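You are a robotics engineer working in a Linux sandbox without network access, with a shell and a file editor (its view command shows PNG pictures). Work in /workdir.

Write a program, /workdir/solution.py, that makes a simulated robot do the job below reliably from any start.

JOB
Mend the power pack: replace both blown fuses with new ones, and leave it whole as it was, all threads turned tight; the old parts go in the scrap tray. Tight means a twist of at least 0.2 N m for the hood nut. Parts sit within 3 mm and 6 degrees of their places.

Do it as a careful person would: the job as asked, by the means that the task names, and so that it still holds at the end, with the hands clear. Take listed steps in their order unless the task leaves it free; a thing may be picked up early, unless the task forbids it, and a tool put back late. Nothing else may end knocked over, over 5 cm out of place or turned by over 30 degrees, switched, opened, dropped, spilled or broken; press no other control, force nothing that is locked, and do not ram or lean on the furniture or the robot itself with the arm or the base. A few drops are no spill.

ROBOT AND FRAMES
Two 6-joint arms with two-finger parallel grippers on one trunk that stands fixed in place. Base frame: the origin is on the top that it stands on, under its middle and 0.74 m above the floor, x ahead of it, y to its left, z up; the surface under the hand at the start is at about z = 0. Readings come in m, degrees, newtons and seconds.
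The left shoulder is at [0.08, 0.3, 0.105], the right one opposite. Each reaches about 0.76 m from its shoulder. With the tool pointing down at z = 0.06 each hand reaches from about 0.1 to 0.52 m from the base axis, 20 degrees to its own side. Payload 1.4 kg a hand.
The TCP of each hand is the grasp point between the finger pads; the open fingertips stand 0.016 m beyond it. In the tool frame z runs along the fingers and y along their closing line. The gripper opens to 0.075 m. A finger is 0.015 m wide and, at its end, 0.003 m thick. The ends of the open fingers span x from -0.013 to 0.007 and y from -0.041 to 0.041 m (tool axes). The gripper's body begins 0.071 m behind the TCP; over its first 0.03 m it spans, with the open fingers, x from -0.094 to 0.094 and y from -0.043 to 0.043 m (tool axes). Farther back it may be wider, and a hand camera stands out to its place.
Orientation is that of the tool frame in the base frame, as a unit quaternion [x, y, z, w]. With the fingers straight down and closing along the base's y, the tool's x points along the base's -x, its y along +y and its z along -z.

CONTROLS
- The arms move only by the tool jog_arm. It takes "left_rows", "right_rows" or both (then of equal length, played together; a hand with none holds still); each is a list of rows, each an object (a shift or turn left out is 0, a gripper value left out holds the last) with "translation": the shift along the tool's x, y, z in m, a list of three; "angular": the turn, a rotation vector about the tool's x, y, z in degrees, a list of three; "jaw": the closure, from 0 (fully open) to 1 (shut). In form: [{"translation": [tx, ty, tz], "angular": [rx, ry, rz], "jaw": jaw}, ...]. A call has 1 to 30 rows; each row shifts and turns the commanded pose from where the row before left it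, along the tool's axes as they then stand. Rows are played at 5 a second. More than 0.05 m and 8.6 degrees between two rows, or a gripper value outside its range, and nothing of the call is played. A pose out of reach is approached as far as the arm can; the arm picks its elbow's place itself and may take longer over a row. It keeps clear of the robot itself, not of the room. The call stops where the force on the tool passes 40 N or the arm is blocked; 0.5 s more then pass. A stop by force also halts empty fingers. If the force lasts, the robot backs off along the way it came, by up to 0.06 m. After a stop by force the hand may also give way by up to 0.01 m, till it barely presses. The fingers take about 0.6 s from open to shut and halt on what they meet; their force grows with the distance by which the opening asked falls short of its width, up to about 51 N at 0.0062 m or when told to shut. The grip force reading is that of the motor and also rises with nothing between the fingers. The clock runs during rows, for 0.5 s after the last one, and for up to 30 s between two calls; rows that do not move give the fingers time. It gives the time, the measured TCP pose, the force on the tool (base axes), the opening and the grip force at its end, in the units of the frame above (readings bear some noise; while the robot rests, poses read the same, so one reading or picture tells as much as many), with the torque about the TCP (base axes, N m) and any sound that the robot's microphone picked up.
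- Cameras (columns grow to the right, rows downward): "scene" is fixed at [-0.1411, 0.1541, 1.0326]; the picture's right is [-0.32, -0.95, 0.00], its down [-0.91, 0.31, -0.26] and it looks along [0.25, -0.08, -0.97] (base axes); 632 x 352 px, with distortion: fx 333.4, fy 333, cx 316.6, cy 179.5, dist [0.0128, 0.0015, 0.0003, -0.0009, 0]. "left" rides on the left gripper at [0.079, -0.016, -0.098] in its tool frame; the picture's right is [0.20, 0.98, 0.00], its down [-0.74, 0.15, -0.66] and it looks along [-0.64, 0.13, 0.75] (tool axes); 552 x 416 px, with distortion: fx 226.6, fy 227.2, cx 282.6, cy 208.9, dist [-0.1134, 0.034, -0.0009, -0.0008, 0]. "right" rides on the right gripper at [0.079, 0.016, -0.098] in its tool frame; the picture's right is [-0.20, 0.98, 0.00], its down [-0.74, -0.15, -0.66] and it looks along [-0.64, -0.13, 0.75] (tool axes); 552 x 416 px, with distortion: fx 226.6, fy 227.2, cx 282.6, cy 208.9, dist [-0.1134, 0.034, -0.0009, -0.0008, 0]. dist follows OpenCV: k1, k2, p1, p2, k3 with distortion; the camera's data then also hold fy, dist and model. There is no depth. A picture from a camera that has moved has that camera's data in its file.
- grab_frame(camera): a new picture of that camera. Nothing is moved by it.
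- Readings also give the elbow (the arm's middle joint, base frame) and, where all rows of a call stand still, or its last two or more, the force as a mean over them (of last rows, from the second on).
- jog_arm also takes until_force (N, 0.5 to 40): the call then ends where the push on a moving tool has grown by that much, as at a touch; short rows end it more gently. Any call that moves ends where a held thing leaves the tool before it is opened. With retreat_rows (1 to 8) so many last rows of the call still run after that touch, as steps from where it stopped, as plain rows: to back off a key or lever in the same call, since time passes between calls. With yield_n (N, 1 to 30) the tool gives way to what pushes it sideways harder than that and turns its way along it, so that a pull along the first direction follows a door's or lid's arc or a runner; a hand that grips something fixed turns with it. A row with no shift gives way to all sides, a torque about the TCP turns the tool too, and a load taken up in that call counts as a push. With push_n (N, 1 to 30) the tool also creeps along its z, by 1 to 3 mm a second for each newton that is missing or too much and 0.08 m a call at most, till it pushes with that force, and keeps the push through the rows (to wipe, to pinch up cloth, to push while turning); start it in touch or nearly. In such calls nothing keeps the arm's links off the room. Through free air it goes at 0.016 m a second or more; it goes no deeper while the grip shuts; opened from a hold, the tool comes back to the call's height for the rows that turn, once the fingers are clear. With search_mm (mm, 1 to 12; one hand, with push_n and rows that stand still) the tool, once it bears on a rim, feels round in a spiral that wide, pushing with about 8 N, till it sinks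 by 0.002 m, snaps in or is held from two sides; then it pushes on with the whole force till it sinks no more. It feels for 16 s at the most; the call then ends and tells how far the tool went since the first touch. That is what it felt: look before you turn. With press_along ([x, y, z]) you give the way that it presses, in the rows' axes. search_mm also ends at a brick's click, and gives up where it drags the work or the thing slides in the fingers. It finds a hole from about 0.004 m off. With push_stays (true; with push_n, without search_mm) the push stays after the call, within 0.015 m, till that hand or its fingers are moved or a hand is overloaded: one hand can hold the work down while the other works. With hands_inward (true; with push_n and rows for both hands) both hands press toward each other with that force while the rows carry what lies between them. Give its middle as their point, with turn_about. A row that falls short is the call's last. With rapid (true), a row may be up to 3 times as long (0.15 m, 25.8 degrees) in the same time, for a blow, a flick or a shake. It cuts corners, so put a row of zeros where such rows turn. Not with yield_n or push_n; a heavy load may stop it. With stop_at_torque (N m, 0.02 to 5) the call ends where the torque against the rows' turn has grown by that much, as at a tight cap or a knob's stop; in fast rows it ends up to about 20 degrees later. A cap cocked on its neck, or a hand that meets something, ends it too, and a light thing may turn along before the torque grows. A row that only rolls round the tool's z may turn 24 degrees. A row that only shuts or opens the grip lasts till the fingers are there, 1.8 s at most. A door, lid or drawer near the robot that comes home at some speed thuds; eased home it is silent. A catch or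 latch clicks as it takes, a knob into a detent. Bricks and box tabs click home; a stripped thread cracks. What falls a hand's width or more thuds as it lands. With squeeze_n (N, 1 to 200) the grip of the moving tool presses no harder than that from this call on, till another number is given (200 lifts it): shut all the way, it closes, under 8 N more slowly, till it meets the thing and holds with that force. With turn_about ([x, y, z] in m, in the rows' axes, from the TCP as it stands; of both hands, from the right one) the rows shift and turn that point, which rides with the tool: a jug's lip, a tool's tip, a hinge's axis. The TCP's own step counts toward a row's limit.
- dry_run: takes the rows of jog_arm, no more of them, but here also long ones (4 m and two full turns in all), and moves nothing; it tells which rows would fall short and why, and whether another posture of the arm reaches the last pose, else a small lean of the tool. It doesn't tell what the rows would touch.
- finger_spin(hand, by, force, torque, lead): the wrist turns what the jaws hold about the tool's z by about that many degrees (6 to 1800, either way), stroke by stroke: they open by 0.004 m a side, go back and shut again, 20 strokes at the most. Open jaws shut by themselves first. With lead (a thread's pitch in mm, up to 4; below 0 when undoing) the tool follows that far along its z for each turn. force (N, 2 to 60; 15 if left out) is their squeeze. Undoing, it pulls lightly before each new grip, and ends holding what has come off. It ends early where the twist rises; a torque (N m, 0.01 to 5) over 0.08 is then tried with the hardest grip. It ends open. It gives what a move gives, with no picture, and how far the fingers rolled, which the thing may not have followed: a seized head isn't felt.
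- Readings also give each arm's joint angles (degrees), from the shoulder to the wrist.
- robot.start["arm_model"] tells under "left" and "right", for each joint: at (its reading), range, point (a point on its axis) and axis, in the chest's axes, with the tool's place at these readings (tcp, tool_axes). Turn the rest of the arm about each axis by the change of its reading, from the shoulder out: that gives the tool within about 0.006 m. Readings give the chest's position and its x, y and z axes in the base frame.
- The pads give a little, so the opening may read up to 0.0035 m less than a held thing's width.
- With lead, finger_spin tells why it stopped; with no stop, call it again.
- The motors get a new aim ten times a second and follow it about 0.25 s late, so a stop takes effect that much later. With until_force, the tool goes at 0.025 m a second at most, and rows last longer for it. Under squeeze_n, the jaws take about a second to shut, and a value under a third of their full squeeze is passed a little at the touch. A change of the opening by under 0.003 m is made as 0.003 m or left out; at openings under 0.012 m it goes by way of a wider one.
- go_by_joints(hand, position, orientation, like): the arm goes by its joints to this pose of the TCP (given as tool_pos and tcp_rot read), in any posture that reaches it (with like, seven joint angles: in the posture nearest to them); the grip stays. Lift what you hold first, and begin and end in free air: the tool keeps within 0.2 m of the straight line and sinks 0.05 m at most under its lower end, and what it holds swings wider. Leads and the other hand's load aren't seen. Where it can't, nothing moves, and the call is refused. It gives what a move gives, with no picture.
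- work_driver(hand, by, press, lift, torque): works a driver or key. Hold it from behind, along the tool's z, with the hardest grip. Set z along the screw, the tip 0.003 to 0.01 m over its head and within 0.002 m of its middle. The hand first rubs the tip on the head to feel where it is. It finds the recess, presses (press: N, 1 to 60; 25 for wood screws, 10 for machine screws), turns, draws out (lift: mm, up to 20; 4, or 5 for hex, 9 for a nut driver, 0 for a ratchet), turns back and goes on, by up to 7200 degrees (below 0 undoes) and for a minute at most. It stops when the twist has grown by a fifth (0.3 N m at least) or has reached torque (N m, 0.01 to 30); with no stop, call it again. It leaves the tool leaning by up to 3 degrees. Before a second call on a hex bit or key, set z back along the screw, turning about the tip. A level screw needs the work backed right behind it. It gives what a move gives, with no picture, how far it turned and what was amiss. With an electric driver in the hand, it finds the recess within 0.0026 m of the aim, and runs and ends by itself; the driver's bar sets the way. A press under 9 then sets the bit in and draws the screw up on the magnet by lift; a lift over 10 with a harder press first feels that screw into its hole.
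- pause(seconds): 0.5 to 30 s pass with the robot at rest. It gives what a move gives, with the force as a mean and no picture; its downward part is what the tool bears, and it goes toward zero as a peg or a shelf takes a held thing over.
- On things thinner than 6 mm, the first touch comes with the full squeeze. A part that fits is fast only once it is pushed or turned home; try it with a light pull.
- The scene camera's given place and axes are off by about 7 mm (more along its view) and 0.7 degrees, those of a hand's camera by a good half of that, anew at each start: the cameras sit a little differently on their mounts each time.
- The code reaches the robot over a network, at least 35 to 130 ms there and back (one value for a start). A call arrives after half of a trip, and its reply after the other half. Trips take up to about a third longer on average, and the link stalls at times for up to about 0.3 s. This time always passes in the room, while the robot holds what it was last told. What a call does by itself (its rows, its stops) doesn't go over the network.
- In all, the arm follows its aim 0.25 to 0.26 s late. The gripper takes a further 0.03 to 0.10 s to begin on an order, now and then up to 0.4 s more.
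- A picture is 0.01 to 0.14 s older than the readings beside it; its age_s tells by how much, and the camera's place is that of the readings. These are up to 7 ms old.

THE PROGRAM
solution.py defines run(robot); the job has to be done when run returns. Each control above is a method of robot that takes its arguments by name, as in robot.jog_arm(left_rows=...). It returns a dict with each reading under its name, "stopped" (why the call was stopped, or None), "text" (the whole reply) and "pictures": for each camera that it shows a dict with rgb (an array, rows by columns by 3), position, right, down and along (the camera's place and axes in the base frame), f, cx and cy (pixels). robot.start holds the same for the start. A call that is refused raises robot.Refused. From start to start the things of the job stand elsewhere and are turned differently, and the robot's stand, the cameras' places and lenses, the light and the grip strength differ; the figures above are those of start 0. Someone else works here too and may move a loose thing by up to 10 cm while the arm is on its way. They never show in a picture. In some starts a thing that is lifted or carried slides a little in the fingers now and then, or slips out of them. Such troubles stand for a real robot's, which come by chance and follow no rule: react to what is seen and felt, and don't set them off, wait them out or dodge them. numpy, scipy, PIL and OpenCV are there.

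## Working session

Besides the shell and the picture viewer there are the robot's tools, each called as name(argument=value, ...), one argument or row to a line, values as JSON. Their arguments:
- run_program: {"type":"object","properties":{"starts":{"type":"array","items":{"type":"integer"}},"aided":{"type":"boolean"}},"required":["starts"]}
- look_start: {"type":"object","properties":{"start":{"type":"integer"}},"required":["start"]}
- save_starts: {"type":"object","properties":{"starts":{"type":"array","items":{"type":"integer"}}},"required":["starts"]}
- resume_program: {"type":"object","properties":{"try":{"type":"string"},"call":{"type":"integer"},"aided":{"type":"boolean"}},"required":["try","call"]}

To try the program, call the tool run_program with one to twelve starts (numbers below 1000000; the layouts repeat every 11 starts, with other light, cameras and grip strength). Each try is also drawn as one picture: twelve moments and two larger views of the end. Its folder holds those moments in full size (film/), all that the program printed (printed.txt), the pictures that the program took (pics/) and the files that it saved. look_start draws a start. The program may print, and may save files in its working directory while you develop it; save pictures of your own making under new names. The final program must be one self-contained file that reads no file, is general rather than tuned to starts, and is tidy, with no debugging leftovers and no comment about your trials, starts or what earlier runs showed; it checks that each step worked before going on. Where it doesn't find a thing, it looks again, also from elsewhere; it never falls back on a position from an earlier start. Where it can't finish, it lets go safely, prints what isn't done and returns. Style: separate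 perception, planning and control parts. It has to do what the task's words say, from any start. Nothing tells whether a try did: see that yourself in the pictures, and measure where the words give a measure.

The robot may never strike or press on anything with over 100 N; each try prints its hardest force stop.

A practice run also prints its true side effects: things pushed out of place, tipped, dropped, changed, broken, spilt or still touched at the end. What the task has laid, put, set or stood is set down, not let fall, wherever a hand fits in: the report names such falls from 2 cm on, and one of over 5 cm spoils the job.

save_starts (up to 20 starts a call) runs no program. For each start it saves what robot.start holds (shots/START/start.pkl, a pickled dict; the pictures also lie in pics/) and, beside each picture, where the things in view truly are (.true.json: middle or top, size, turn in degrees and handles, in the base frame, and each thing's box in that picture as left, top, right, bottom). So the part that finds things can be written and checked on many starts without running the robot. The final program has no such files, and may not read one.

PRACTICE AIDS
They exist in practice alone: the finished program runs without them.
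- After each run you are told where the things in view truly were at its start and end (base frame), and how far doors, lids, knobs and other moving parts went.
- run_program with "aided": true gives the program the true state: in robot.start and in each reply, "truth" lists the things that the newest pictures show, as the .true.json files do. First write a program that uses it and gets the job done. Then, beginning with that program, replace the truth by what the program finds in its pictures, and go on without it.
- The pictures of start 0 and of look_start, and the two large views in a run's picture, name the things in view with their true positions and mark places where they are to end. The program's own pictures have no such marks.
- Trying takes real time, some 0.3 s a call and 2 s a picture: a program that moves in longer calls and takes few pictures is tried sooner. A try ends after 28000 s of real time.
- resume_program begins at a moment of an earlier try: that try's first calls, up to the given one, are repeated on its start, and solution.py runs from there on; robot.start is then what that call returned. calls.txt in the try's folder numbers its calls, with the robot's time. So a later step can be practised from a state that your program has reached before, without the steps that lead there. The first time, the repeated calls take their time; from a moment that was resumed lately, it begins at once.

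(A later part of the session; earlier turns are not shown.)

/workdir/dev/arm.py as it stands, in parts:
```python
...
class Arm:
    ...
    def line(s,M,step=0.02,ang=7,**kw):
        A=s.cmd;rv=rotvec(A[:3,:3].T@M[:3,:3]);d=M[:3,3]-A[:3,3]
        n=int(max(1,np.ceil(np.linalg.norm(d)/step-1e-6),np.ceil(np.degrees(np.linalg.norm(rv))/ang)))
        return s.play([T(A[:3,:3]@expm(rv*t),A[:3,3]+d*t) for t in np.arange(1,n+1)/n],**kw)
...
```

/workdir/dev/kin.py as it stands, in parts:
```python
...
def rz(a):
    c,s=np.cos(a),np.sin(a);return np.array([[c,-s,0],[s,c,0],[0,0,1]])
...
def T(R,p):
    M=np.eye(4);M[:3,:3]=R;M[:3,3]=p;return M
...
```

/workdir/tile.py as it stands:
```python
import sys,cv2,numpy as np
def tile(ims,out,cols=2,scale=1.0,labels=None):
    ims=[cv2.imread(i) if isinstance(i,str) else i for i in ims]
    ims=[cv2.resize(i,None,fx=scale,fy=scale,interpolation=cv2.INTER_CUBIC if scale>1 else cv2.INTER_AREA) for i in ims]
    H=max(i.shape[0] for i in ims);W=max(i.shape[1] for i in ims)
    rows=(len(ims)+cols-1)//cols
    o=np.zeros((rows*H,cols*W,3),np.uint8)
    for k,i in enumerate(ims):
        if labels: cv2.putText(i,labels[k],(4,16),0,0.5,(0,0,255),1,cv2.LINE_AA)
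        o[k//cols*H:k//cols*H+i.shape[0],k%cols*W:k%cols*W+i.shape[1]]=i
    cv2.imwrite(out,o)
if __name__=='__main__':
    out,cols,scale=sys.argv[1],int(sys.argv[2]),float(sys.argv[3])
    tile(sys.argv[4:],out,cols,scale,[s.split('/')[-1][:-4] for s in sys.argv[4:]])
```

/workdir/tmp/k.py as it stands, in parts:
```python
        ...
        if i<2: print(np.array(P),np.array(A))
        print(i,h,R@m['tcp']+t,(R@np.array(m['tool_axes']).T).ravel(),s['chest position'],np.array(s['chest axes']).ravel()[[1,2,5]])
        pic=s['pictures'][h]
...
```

run_program(
  starts=[6],
  aided=true,
)

```text
start 6: the program ran to its end; ended at 77 s after 92 calls; force stops 0; side effects: none; picture: runs/004_start6/film.png
truly, at the start (base frame, m): power pack hood middle [0.135, -0.06, 0.082], turned -90.0 degrees; new fuse middle [0.0, 0.2, 0.005], turned 114.0 degrees; new fuse middle [0.1, 0.066, 0.005], turned 141.0 degrees; hood nut middle [0.135, 0.012, 0.097], turned -90.0 degrees; scrap tray top [0.19, 0.155, 0.004], turned -90.0 degrees; scrap tray middle [0.19, 0.155, 0.011], turned -90.0 degrees; power pack leaflet middle [0.454, -0.019, 0.133], turned -76.0 degrees; nail brush middle [0.46, 0.62, 0.137], turned -10.0 degrees; power pack chassis middle [0.135, -0.06, 0.051], turned -90.0 degrees; fuse rest middle [0.065, 0.145, 0.011], turned -90.0 degrees; cross screwdriver middle [0.62, 0.64, 0.135], turned -70.0 degrees
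truly, at the end (base frame, m): power pack hood middle [0.135, -0.06, 0.082], turned -90.0 degrees; new fuse middle [0.0, 0.2, 0.005], turned 114.0 degrees; new fuse middle [0.1, 0.066, 0.005], turned 141.0 degrees; hood nut middle [0.135, 0.012, 0.097], turned -90.0 degrees; hood nut middle [0.135, -0.132, 0.097], turned -90.0 degrees; scrap tray top [0.19, 0.155, 0.004], turned -90.0 degrees; power pack chassis middle [0.135, -0.06, 0.051], turned -90.0 degrees; scrap tray middle [0.19, 0.155, 0.011], turned -90.0 degrees; fuse rest middle [0.065, 0.145, 0.011], turned -90.0 degrees; power pack leaflet middle [0.454, -0.019, 0.133], turned -76.0 degrees; safety goggles middle [0.3, 0.66, 0.157], turned -75.0 degrees
 F [0.6 0.7 0.2] T [0.01, 0.04, -0.01] w 0.0751 0.0  
[ 75.2068   4.6928  97.4357  77.8715  90.     -14.7932]
[59.5]  r p [ 0.1347 -0.0607  0.1353] cmd-p [ 0.3  0.7 -0.3] [ 0.3 -0.   0.3] q [ 75.2   4.8  97.3  78.2  90.1 -14.5] F [1.4 3.1 1. ] T [-0.05, 0.01, -0.01] w 0.0751 0.1  
[64.1911  6.517  92.0108 81.4722 90.     19.1911]
[61.4]  r p [ 0.159  -0.0603  0.1499] cmd-p [1.  0.3 0.1] [-0.2  0.2 -0.4] q [64.5  6.1 92.4 81.2 90.1 19.1] F [-0.5 -1.4 -1.3] T [0.04, -0.03, 0.01] w 0.0751 0.0  
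[57.3131  3.0076 95.8263 81.1661 90.     57.3131]
[63.2]  r p [ 0.1692 -0.0596  0.1495] cmd-p [ 0.8 -0.4  0.5] [ 0.2 -0.  -0.1] q [57.5  3.1 95.8 81.2 90.1 57.5] F [-0.1 -0.3  0.4] T [0.01, 0.02, 0.03] w 0.0751 0.1  
[ 79.2102   2.5604  96.2962  81.1433  90.     -40.7898]
[67.0]  r p [ 0.1347 -0.0601  0.149 ] cmd-p [0.3 0.1 1. ] [ 0.4 -0.1  0.1] q [ 79.3   2.9  96.3  81.2  90.1 -40.6] F [ 0.8  1.8 -0.2] T [-0.01, -0.01, -0.03] w 0.0751 0.0  
[76.3046 20.922  76.304  82.7739 90.      1.3046]
[68.9]  r p [0.1336 0.0119 0.1396] cmd-p [1.4 0.1 0.4] [-0.1  0.2 -0.2] q [76.6 20.6 76.8 82.4 90.1  1.4] F [-1.9 -3.  -1.4] T [0.03, 0.01, -0.02] w 0.0751 0.0  
[73.907  -0.6405 82.3947 83.2483 89.7171 -1.0558]
[70.2]  r p [ 0.1329 -0.0377  0.2185] cmd-p [ 2.1 -2.3  1.5] [ 0.  -0.1 -0.2] q [74.5 -0.4 82.6 82.9 89.9 -0.6] F [1.6 3.  3.3] T [-0.05, 0.05, 0.1] w 0.0751 0.2  
[70.8469  5.6817 97.7812 86.5114 90.7206 -4.0903]
[71.6]  r p [ 0.1335 -0.0979  0.1421] cmd-p [ 1.5 -2.1 -2.1] [-0.4 -0.  -0.2] q [71.2  5.6 97.2 86.7 90.5 -3.9] F [0.3 2.1 0.9] T [0.01, 0.02, -0.01] w 0.0751 0.0  
[ 66.7254  -9.4007 107.5087  81.892   90.      -3.2746]
[72.7]  r p [ 0.1346 -0.1311  0.1496] cmd-p [ 0.4 -0.9  0.4] [ 0.1  0.2 -0.2] q [ 67.2  -9.2 107.4  81.8  90.3  -3. ] F [1.7 3.4 1.3] T [-0.03, 0.03, 0.03] w 0.0751 0.0  
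[73.7]  r p [ 0.1345 -0.1315  0.1499] cmd-p [ 0.5 -0.5  0.1] [ 0.2  0.3 -0. ] q [ 67.1  -9.2 107.4  81.9  90.3  -3. ] F [ 0.  -0.2  1.2] T [-0.03, 0.03, 0.01] w 0.05 0.1  
[74.8]  r p [ 0.1345 -0.1315  0.1499] cmd-p [ 0.5 -0.5  0.1] [ 0.2  0.3 -0. ] q [ 67.1  -9.2 107.4  81.9  90.3  -3. ] F [-0.4 -0.2 -0.2] T [0.0, -0.03, -0.04] w 0.0301 0.0  
[75.8]  r p [ 0.1345 -0.1315  0.1499] cmd-p [ 0.5 -0.5  0.1] [ 0.2  0.3 -0. ] q [ 67.1  -9.2 107.4  81.9  90.3  -3. ] F [0.1 1.  0.1] T [-0.03, -0.02, -0.03] w 0.0121 0.2  
[76.9]  r p [ 0.1345 -0.1315  0.1499] cmd-p [ 0.5 -0.5  0.1] [ 0.2  0.3 -0. ] q [ 67.1  -9.2 107.4  81.9  90.3  -3. ] F [ 0.1  0.4 -0.4] T [0.0, 0.01, 0.01] w 0.0 39.6
```

```bash
cd /workdir; head -62 runs/004_start6/printed.txt | cut -c1-190; cd runs/004_start6; python3 -c "
import sys,pickle;sys.path.insert(0,'/workdir')
from tile import tile
import glob
n=sorted(glob.glob('L*.pkl'),key=lambda s:int(s[1:-4]))[:9]+sorted(glob.glob('R*.pkl'),key=lambda s:int(s[1:-4]))[:11]
tile([pickle.load(open(f,'rb'))['pic']['rgb'][:,:,::-1].copy() for f in n],'/workdir/tmp/a.png',4,0.85,n)
"
```

```text
[0.8]  l p [0.3964 0.2969 0.1136] cmd-p [0.  0.1 0. ] [0.  0.  0.1] q [ 0.4 25.7 75.8 79.9 89.8  0.3] F [ 0.3  0.2 -0.2] T [0.0, -0.01, 0.03] w 0.0751 0.0  
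[1.5]  l p [0.3964 0.2969 0.1136] cmd-p [0.  0.1 0. ] [0.  0.  0.1] q [ 0.4 25.7 75.8 79.9 89.8  0.3] F [ 0.5 -0.5  0. ] T [-0.04, 0.01, 0.02] w 0.0751 0.1  
[5.2]  l p [0.1343 0.0496 0.1492] cmd-p [0.7 0.4 0.8] [-0.2 -0.  -0.1] q [73.7  7.5 91.  81.6 90.  -1.3] F [-0.7  1.  -1.3] T [0.0, -0.01, -0.02] w 0.0751 0.0  
[6.0]  l p [0.1346 0.0496 0.1492] cmd-p [0.4 0.4 0.8] [-0.1 -0.1  0. ] q [73.6  7.5 91.  81.6 89.9 -1.4] F [-1.4  1.1 -0.4] T [-0.02, -0.02, 0.04] w 0.0751 0.1  
[6.8]  l p [0.1346 0.0496 0.1492] cmd-p [0.4 0.4 0.8] [-0.1 -0.1  0. ] q [73.6  7.5 91.  81.6 89.9 -1.4] F [-1.1  0.4  0.2] T [-0.01, 0.01, 0.01] w 0.0751 0.0  
[7.5] 01 l p [0.1353 0.0487 0.1506] cmd-p [ 0.7  1.3 -0.6] [ 0.  -0.2 -0.1] q [73.5  7.7 90.6 81.7 89.9 -1.4] F [ 1.1 -3.4  1.1] T [-0.01, 0.01, -0.02] w 0.0751 0.1  
[8.3] 01 l p [0.1361 0.0491 0.1506] cmd-p [ 0.9  0.9 -0.6] [-0.1 -0.1 -0.1] q [73.4  7.7 90.6 81.8 89.9 -1.5] F [ 0.1  1.3 -0.5] T [-0.03, -0.02, 0.03] w 0.0751 0.0  
[9.1] 01 l p [0.1371 0.049  0.1506] cmd-p [ 0.9  1.  -0.6] [-0.1 -0.1 -0.1] q [73.1  7.8 90.5 81.8 89.9 -1.7] F [ 0.7  1.5 -0.9] T [0.02, 0.0, 0.02] w 0.0751 0.0  
[9.8] 01 l p [0.138  0.0494 0.1505] cmd-p [ 1.   0.6 -0.5] [-0.1 -0.1 -0.1] q [73.   7.8 90.5 81.8 89.9 -1.9] F [-0.5  1.3 -1.3] T [-0.03, 0.01, 0.01] w 0.0751 0.0  
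[10.6] 01 l p [0.139  0.0495 0.1505] cmd-p [ 1.   0.5 -0.5] [-0.1 -0.1 -0.2] q [72.8  7.8 90.4 81.8 89.9 -2. ] F [-1.6  2.4 -1.1] T [0.01, 0.05, 0.05] w 0.0751 0.0  
[11.4] 0-1 l p [0.1385 0.0494 0.1505] cmd-p [ 0.5  0.6 -0.5] [ 0.1 -0.1 -0.1] q [72.9  7.8 90.5 81.8 89.9 -2. ] F [0.4 0.  0.7] T [-0.05, 0.03, 0.03] w 0.0751 0.1  
[12.2] 0-1 l p [0.1377 0.0491 0.1505] cmd-p [ 0.3  0.9 -0.5] [-0.1 -0.1 -0.1] q [73.   7.8 90.5 81.8 89.9 -1.9] F [0.6 0.2 0.3] T [0.01, 0.0, -0.04] w 0.0751 0.1  
[12.9] 0-1 l p [0.1374 0.0494 0.1498] cmd-p [-0.4  0.6  0.2] [-0.1 -0.2  0. ] q [73.1  7.8 90.7 81.7 89.9 -1.8] F [ 0.5 -0.7  0.4] T [-0.01, 0.0, -0.01] w 0.0751 0.0  
[13.7] 0-1 l p [0.1365 0.0494 0.1499] cmd-p [-0.5  0.6  0.1] [-0.1 -0.2  0. ] q [73.2  7.8 90.7 81.7 89.9 -1.8] F [ 0.3 -0.5 -0.1] T [0.0, 0.02, -0.02] w 0.0751 0.0  
[14.5] 0-1 l p [0.1357 0.049  0.1497] cmd-p [-0.7  1.   0.3] [-0.1 -0.2 -0.1] q [73.4  7.8 90.7 81.7 89.9 -1.5] F [ 0.  -0.3 -0.8] T [0.01, 0.01, 0.05] w 0.0751 0.1  
[15.2] 11 l p [0.1354 0.0497 0.1496] cmd-p [-0.4  1.3  0.4] [-0.3 -0.2 -0.1] q [73.5  7.7 90.9 81.7 89.9 -1.5] F [ 0.4 -1.9  0.5] T [0.01, 0.01, 0.01] w 0.0751 0.0  
[16.0] 11 l p [0.135  0.0515 0.1488] cmd-p [-0.   0.5  1.2] [-0.3 -0.2 -0.1] q [73.4  7.4 91.4 81.7 89.9 -1.5] F [ 0.4 -0.7  0.6] T [0.02, 0.04, 0.01] w 0.0751 0.0  
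[16.8] 11 l p [0.135  0.0523 0.1496] cmd-p [-0.   0.7  0.4] [-0.3 -0.2 -0.1] q [73.4  7.1 91.5 81.7 89.9 -1.5] F [ 0.8 -1.7  1.1] T [-0.03, -0.01, 0.01] w 0.0751 0.0  
[17.5] 11 l p [0.1345 0.0534 0.1489] cmd-p [0.5 0.6 1.1] [-0.3 -0.2 -0.1] q [73.4  6.9 91.8 81.6 89.9 -1.5] F [ 0.2 -0.7  0.9] T [-0.01, 0.02, 0.0] w 0.0751 0.0  
[18.3] 11 l p [0.1342 0.0546 0.149 ] cmd-p [0.8 0.4 1. ] [-0.3 -0.2  0. ] q [73.4  6.6 92.2 81.5 89.9 -1.6] F [ 1.1 -3.3  1.1] T [0.02, 0.02, -0.04] w 0.0751 0.1  
[19.1] 1-1 l p [0.1346 0.0547 0.149 ] cmd-p [ 0.4 -0.7  1. ] [-0.3 -0.2 -0.1] q [73.3  6.7 92.2 81.6 89.9 -1.6] F [-0.1  1.1 -0.2] T [-0.03, -0.03, 0.0] w 0.0751 0.0  
[19.9] 1-1 l p [0.1345 0.0539 0.1502] cmd-p [ 0.5 -0.9 -0.2] [-0.1 -0.2  0. ] q [73.4  6.7 91.8 81.7 89.9 -1.6] F [-0.7  3.5 -1.9] T [-0.05, -0.04, 0.0] w 0.0751 0.0  
[20.6] 1-1 l p [0.135  0.0527 0.1503] cmd-p [-0.  -0.7 -0.3] [-0.1 -0.1 -0.1] q [73.4  6.9 91.6 81.6 89.9 -1.6] F [-0.2  1.2 -1.1] T [-0.01, 0.0, 0.0] w 0.0751 0.1  
[21.4] 1-1 l p [0.1349 0.0517 0.1503] cmd-p [ 0.1 -0.7 -0.3] [-0.1 -0.1  0. ] q [73.4  7.1 91.4 81.7 89.9 -1.6] F [-0.9  1.6 -1.3] T [0.0, -0.01, -0.06] w 0.0751 0.1  
[22.2] 1-1 l p [0.1348 0.0508 0.1502] cmd-p [ 0.2 -0.8 -0.2] [-0.1 -0.1  0. ] q [73.4  7.2 91.2 81.7 89.9 -1.6] F [-0.9  1.5 -0.8] T [0.03, 0.05, -0.04] w 0.0751 0.0  
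[22.9] 21 l p [0.1348 0.0508 0.1503] cmd-p [ 0.2 -0.8  0.7] [-0.1 -0.1  0. ] q [73.4  7.2 91.2 81.7 89.9 -1.6] F [-1.2  1.4 -0.5] T [0.0, 0.01, 0.0] w 0.0751 0.0  
[23.7] 21 l p [0.1348 0.0504 0.1515] cmd-p [ 0.2 -0.4  0.5] [ 0.  -0.2  0. ] q [73.5  7.3 90.8 81.9 89.9 -1.5] F [ 0.5  0.6 -0.2] T [0.01, 0.0, 0.0] w 0.0751 0.1  
[24.5] 21 l p [0.1349 0.0507 0.1525] cmd-p [ 0.1 -0.7  0.5] [ 0.  -0.2  0. ] q [73.5  7.3 90.6 82.2 89.9 -1.5] F [-0.2  0.3  0.7] T [-0.05, 0.0, 0.0] w 0.0751 0.0  
[25.2] 21 l p [0.1348 0.0506 0.1542] cmd-p [ 0.2 -0.6 -0.2] [ 0.  -0.2  0. ] q [73.5  7.4 90.1 82.6 89.9 -1.5] F [-1.1  1.8 -0.5] T [-0.04, 0.0, -0.02] w 0.0751 0.1  
[26.0] 21 l p [0.1349 0.0508 0.1548] cmd-p [ 0.1 -0.8  0.2] [-0.1 -0.1  0. ] q [73.5  7.4 90.  82.8 89.9 -1.5] F [ 0.3  1.5 -2.2] T [-0.05, -0.01, 0.01] w 0.0751 0.1  
[26.8] 2-1 l p [0.1352 0.0497 0.1546] cmd-p [-0.2  0.3 -0.6] [ 0.  -0.2 -0.1] q [73.5  7.5 89.8 82.7 89.9 -1.5] F [-0.5 -0.1  0.2] T [0.01, 0.06, 0.0] w 0.0751 0.2  
[27.6] 2-1 l p [0.1346 0.0504 0.1536] cmd-p [ 0.4 -0.4 -0.6] [-0.2 -0.1  0. ] q [73.6  7.5 90.1 82.5 89.9 -1.4] F [-0.8  0.7 -1.4] T [-0.03, 0.01, -0.05] w 0.0751 0.0  
[28.3] 2-1 l p [0.1351 0.0505 0.1528] cmd-p [-0.1 -0.5 -0.8] [-0.2 -0.1 -0.1] q [73.5  7.5 90.3 82.4 89.9 -1.5] F [ 1.2 -0.3  0.8] T [0.0, 0.01, -0.01] w 0.0751 0.0  
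[29.1] 2-1 l p [0.1352 0.0504 0.1513] cmd-p [-0.2 -0.4 -0.3] [-0.2 -0.1 -0.1] q [73.5  7.5 90.6 82.1 89.9 -1.5] F [ 0.3 -0.3  0. ] T [0.02, 0.02, 0.02] w 0.0751 0.0  
[29.9] 2-1 l p [0.1346 0.0501 0.1509] cmd-p [ 0.4 -0.1 -0.9] [-0.2 -0.1  0. ] q [73.6  7.5 90.7 82.  89.9 -1.4] F [ 2.  -0.6  2.5] T [0.05, 0.0, -0.03] w 0.0751 0.1  
[75.3515 15.6665 81.0102 83.3233 90.      0.3515]
[30.8]  l p [0.1348 0.0129 0.1502] cmd-p [ 0.2 -0.9 -0.2] [-0.1 -0.1  0. ] q [75.3 15.6 81.1 83.4 89.9  0.4] F [-0.6  3.9 -2.1] T [-0.06, -0.01, -0.03] w 0.0751 0.1  
[75.3515 15.2469 87.2435 77.5096 90.      0.3515]
[31.7]  l p [0.135  0.0119 0.1261] cmd-p [ 0.   0.1 -1.1] [-0.2 -0.1 -0.1] q [75.3 15.5 86.7 78.  89.9  0.4] F [-0.2 -1.9  0.4] T [0.05, 0.02, -0.02] w 0.0751 0.1  
[ 77.7007  18.32    76.3898  85.2902  90.     -12.2993]
[32.7]  l p [0.136  0.0012 0.1545] cmd-p [-1.  -1.2  0.5] [ 0.3  0.2 -0.4] q [ 77.5  17.8  77.3  84.7  90.1 -12.1] F [-0.8  1.1 -1.7] T [-0.03, -0.03, 0.04] w 0.0751 0.0  
[ 79.4831  32.8997  59.7431  87.3572  90.     -10.5169]
[70.0451 25.9746 67.9785 86.0469 90.     25.0451]
[34.6]  l p [ 0.1583 -0.0282  0.1453] cmd-p [ 1.7 -1.8 -0.3] [0.1 0.1 0.4] q [70.2 25.2 69.1 85.5 90.  24.8] F [-0.7  3.2 -2.2] T [-0.02, 0.01, 0.0] w 0.0751 0.0  
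[64.3008 18.8733 76.7983 84.3284 90.     64.3008]
[36.6]  l p [ 0.1692 -0.0204  0.1497] cmd-p [0.8 0.4 0.3] [-0.1 -0.   0.1] q [64.5 19.  76.7 84.4 90.  64.4] F [ 1.2 -3.8  0.8] T [0.09, 0.02, 0.05] w 0.0751 0.1  
[ 81.091   15.5716  83.4158  81.0126  90.     -38.909 ]
[40.7]  l p [0.134  0.0003 0.1387] cmd-p [ 1.  -0.3  1.3] [-0.2  0.  -0.2] q [ 81.3  15.7  83.6  81.   90.1 -38.5] F [ 1.6 -4.7  2.1] T [0.02, 0.05, -0.02] w 0.0751 0.2  
[76.8124 10.8066 74.6583 79.5423 90.469   1.7507]
[42.6]  l p [ 0.1339 -0.0198  0.1993] cmd-p [ 1.1 -0.2  0.7] [-0.2 -0.1  0.2] q [77.  10.9 74.8 79.6 90.4  1.7] F [ 0.8 -1.8  0.4] T [0.03, 0.01, -0.07] w 0.0751 0.0  
[74.1389 18.5023 82.1553 89.3413 90.1495 -0.848 ]
[75.3515 15.6665 81.0102 83.3233 90.      0.3515]
[43.6]  l p [0.1353 0.0123 0.1522] cmd-p [-0.3 -0.3 -2.2] [ 0.2  0.3 -0.2] q [75.4 15.4 80.8 83.5 90.2  0.5] F [-0.3 -1.3  1.7] T [0.0, -0.05, 0.04] w 0.0751 0.0  
[44.7]  l p [0.1349 0.0126 0.152 ] cmd-p [ 0.1 -0.6 -2. ] [0.2 0.1 0. ] q [75.3 15.4 80.9 83.5 90.   0.3] F [ 0.4  0.3 -0.4] T [0.03, -0.04, -0.01] w 0.05 0.1  
[45.7]  l p [0.1349 0.0121 0.1517] cmd-p [ 0.1 -0.1 -1.7] [0.2 0.1 0. ] q [75.4 15.4 81.  83.3 90.   0.3] F [0.5 0.2 0. ] T [-0.03, 0.0, -0.01] w 0.0301 0.1  
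[46.8]  l p [0.1342 0.013  0.1505] cmd-p [ 0.8 -1.  -0.5] [0.  0.  0.2] q [75.5 15.4 81.2 83.3 90.   0.3] F [-1.8  3.8 -3.1] T [-0.02, -0.02, 0.0] w 0.0121 0.1  
[47.8]  l p [0.1345 0.0129 0.1505] cmd-p [ 0.5 -0.9 -0.5] [0.2 0.  0. ] q [75.4 15.4 81.3 83.3 90.   0.3] F [ 0.   0.7 -0.4] T [-0.03, -0.05, -0.01] w 0.0 39.5  
[49.1]  l p [0.1345 0.0128 0.1505] cmd-p [ 0.5 -0.8 -0.5] [0.2 0.  0. ] q [75.4 15.4 81.3 83.3 90.   0.3] F [-0.8  0.1  0.8] T [0.03, 0.0, 0.03] w 0.0751 0.0  
[52.1]  l p [0.2408 0.2999 0.1504] cmd-p [-0.8  0.1 -0.4] [-0.3 -0.1  0.1] q [  0.3 -10.  107.9  82.2  90.3   0.2] F [-1.1  0.6 -1.2] T [-0.04, -0.01, -0.03] w 0.0751 0.1  
[55.8]  r p [ 0.1337 -0.1325  0.1495] cmd-p [1.3 0.5 0.5] [ 0.  -0.3  0.1] q [ 66.8  -9.5 107.7  81.9  89.8  -3.1] F [0.7 2.1 1.2] T [-0.01, -0.02, 0.03] w 0.0751 0.0  
[ 66.7254  -9.4007 107.5087  81.892   90.      -3.2746]
[56.6]  r p [ 0.1344 -0.1324  0.1494] cmd-p [0.6 0.4 0.6] [ 0.1 -0.1  0.1] q [ 66.7  -9.5 107.7  81.9  89.9  -3.2] F [ 1.   0.2 -0.4] T [-0.02, -0.01, -0.02] w 0.0751 0.1  
```

View /workdir/tmp/a.png

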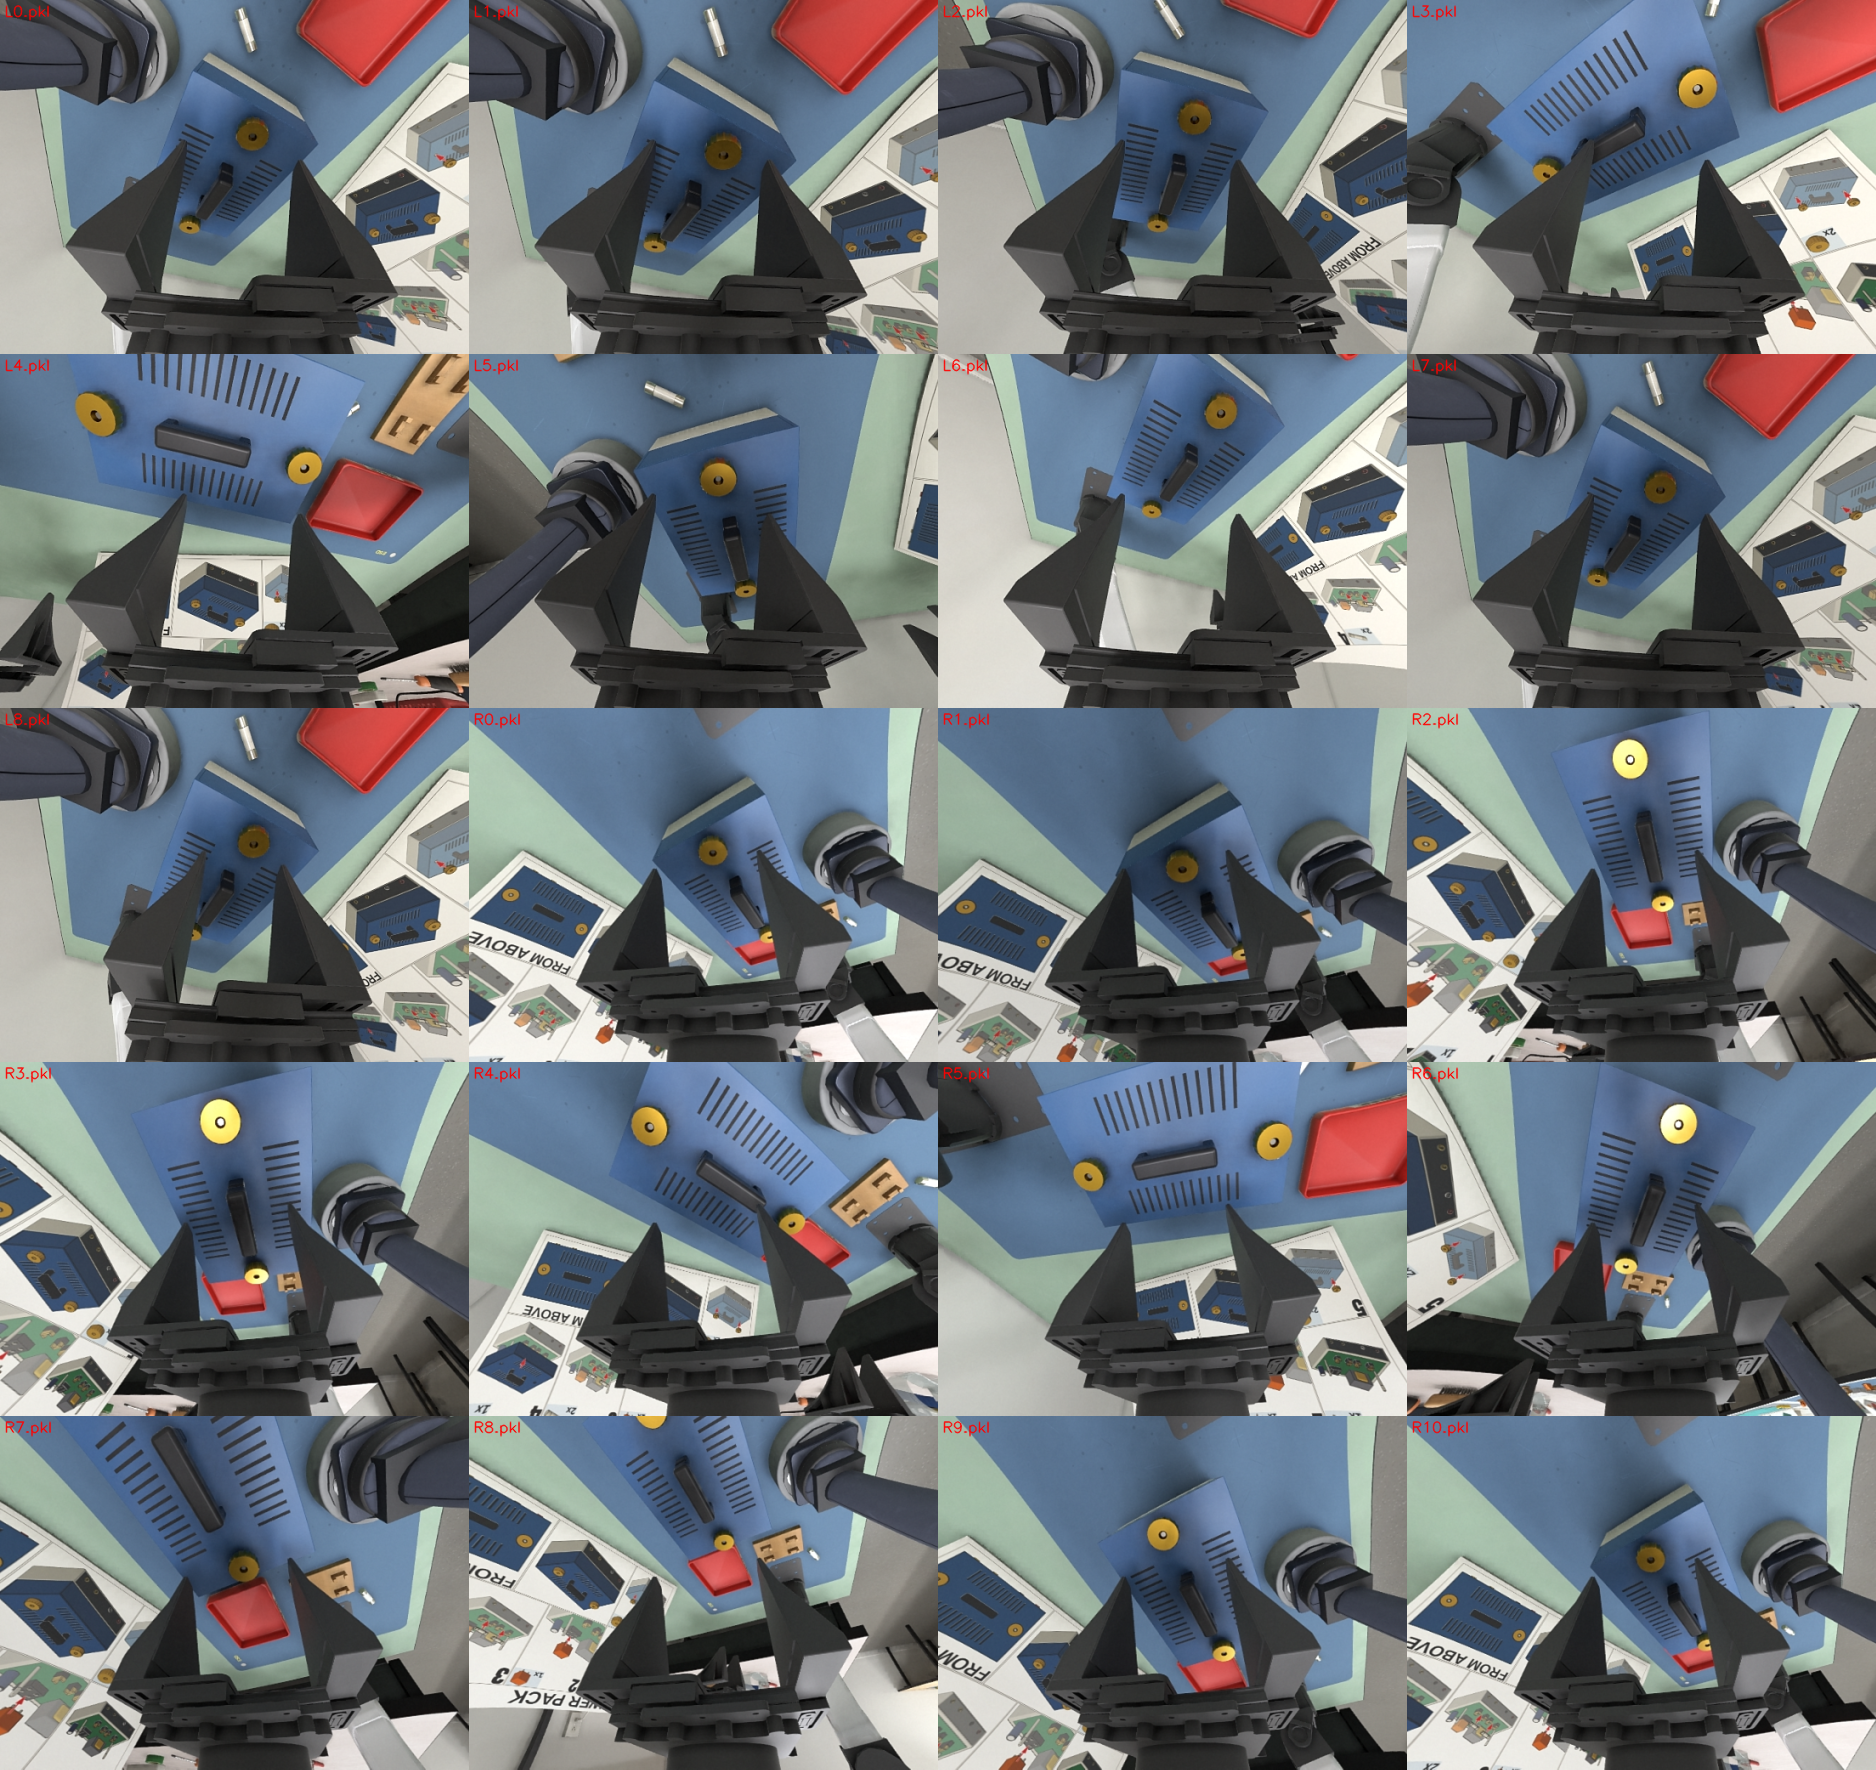

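```bash
cd /workdir/dev; cat > cam.py <<'EOF'
from kin import *
import cv2,pickle,sys
sys.path.insert(0,'/workdir')
from tile import tile
def campose(pic):
    R=np.stack([pic['right'],pic['down'],pic['along']],1)
    U,_,V=np.linalg.svd(R)
    return T(U@V,pic['position'])
def proj(pic,C,P):
    X=(np.asarray(P,float)-C[:3,3])@C[:3,:3]
    z=np.maximum(X[...,2],1e-4);x=X[...,0]/z;y=X[...,1]/z
    k1,k2,p1,p2,k3=pic['dist'];r2=x*x+y*y;g=1+r2*(k1+r2*(k2+r2*k3))
    u=x*g+2*p1*x*y+p2*(r2+2*x*x);v=y*g+p1*(r2+2*y*y)+2*p2*x*y
    return np.stack([pic['f']*u+pic['cx'],pic['fy']*v+pic['cy']],-1)
def rays(pic,C,uv):
    K=np.array([[pic['f'],0,pic['cx']],[0,pic['fy'],pic['cy']],[0,0,1]])
    n=cv2.undistortPointsIter(np.asarray(uv,float).reshape(-1,1,2),K,np.asarray(pic['dist'],float),None,None,(3,30,1e-9)).reshape(-1,2)
    d=np.c_[n,np.ones(len(n))]@C[:3,:3].T
    return d/np.linalg.norm(d,axis=1,keepdims=True)
def onplane(pic,C,uv,z):
    d=rays(pic,C,uv);return C[:3,3]+d*((z-C[2,3])/d[:,2:3])
def rect(pic,C,O,xr,yr,z,res):
    """top view in the frame O; columns = local x, rows = -local y"""
    xs=np.arange(xr[0],xr[1],res);ys=np.arange(yr[1],yr[0],-res)
    X,Y=np.meshgrid(xs,ys);P=np.stack([X,Y,np.full_like(X,z)],-1)@O[:3,:3].T+O[:3,3]
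    uv=proj(pic,C,P).astype(np.float32)
    return cv2.remap(pic['rgb'],uv[...,0],uv[...,1],cv2.INTER_CUBIC)
PACK=T(rz(-np.pi/2),[0.135,-0.06,0])
def load(f): return pickle.load(open(f,'rb'))
def grid(im,xr,yr,res,step=0.01):
    im=im[:,:,::-1].copy()
    for x in np.arange(np.ceil(xr[0]/step),xr[1]/step)*step:
        c=int(round((x-xr[0])/res));cv2.line(im,(c,0),(c,8),(0,255,255),1);cv2.putText(im,f'{x*1e3:.0f}',(c-10,20),0,0.35,(0,255,255),1)
        for y in np.arange(np.ceil(yr[0]/step),yr[1]/step)*step:
            cv2.circle(im,(c,int(round((yr[1]-y)/res))),1,(0,255,255),-1)
    for y in np.arange(np.ceil(yr[0]/step),yr[1]/step)*step:
        c=int(round((yr[1]-y)/res));cv2.putText(im,f'{y*1e3:.0f}',(0,c+4),0,0.35,(0,255,255),1)
    return im
EOF
python3 -c "
from cam import *
ims=[]
for n in ['L4','L3','R5','R3']:
    d=load(f'../runs/004_start6/{n}.pkl');p=d['pic']
    ims.append(grid(rect(p,campose(p),PACK,(-.11,.11),(-.08,.08),0.09,0.00025),(-.11,.11),(-.08,.08),0.00025))
tile(ims,'../tmp/a.png',2)
"
```

```text
(no output)
```

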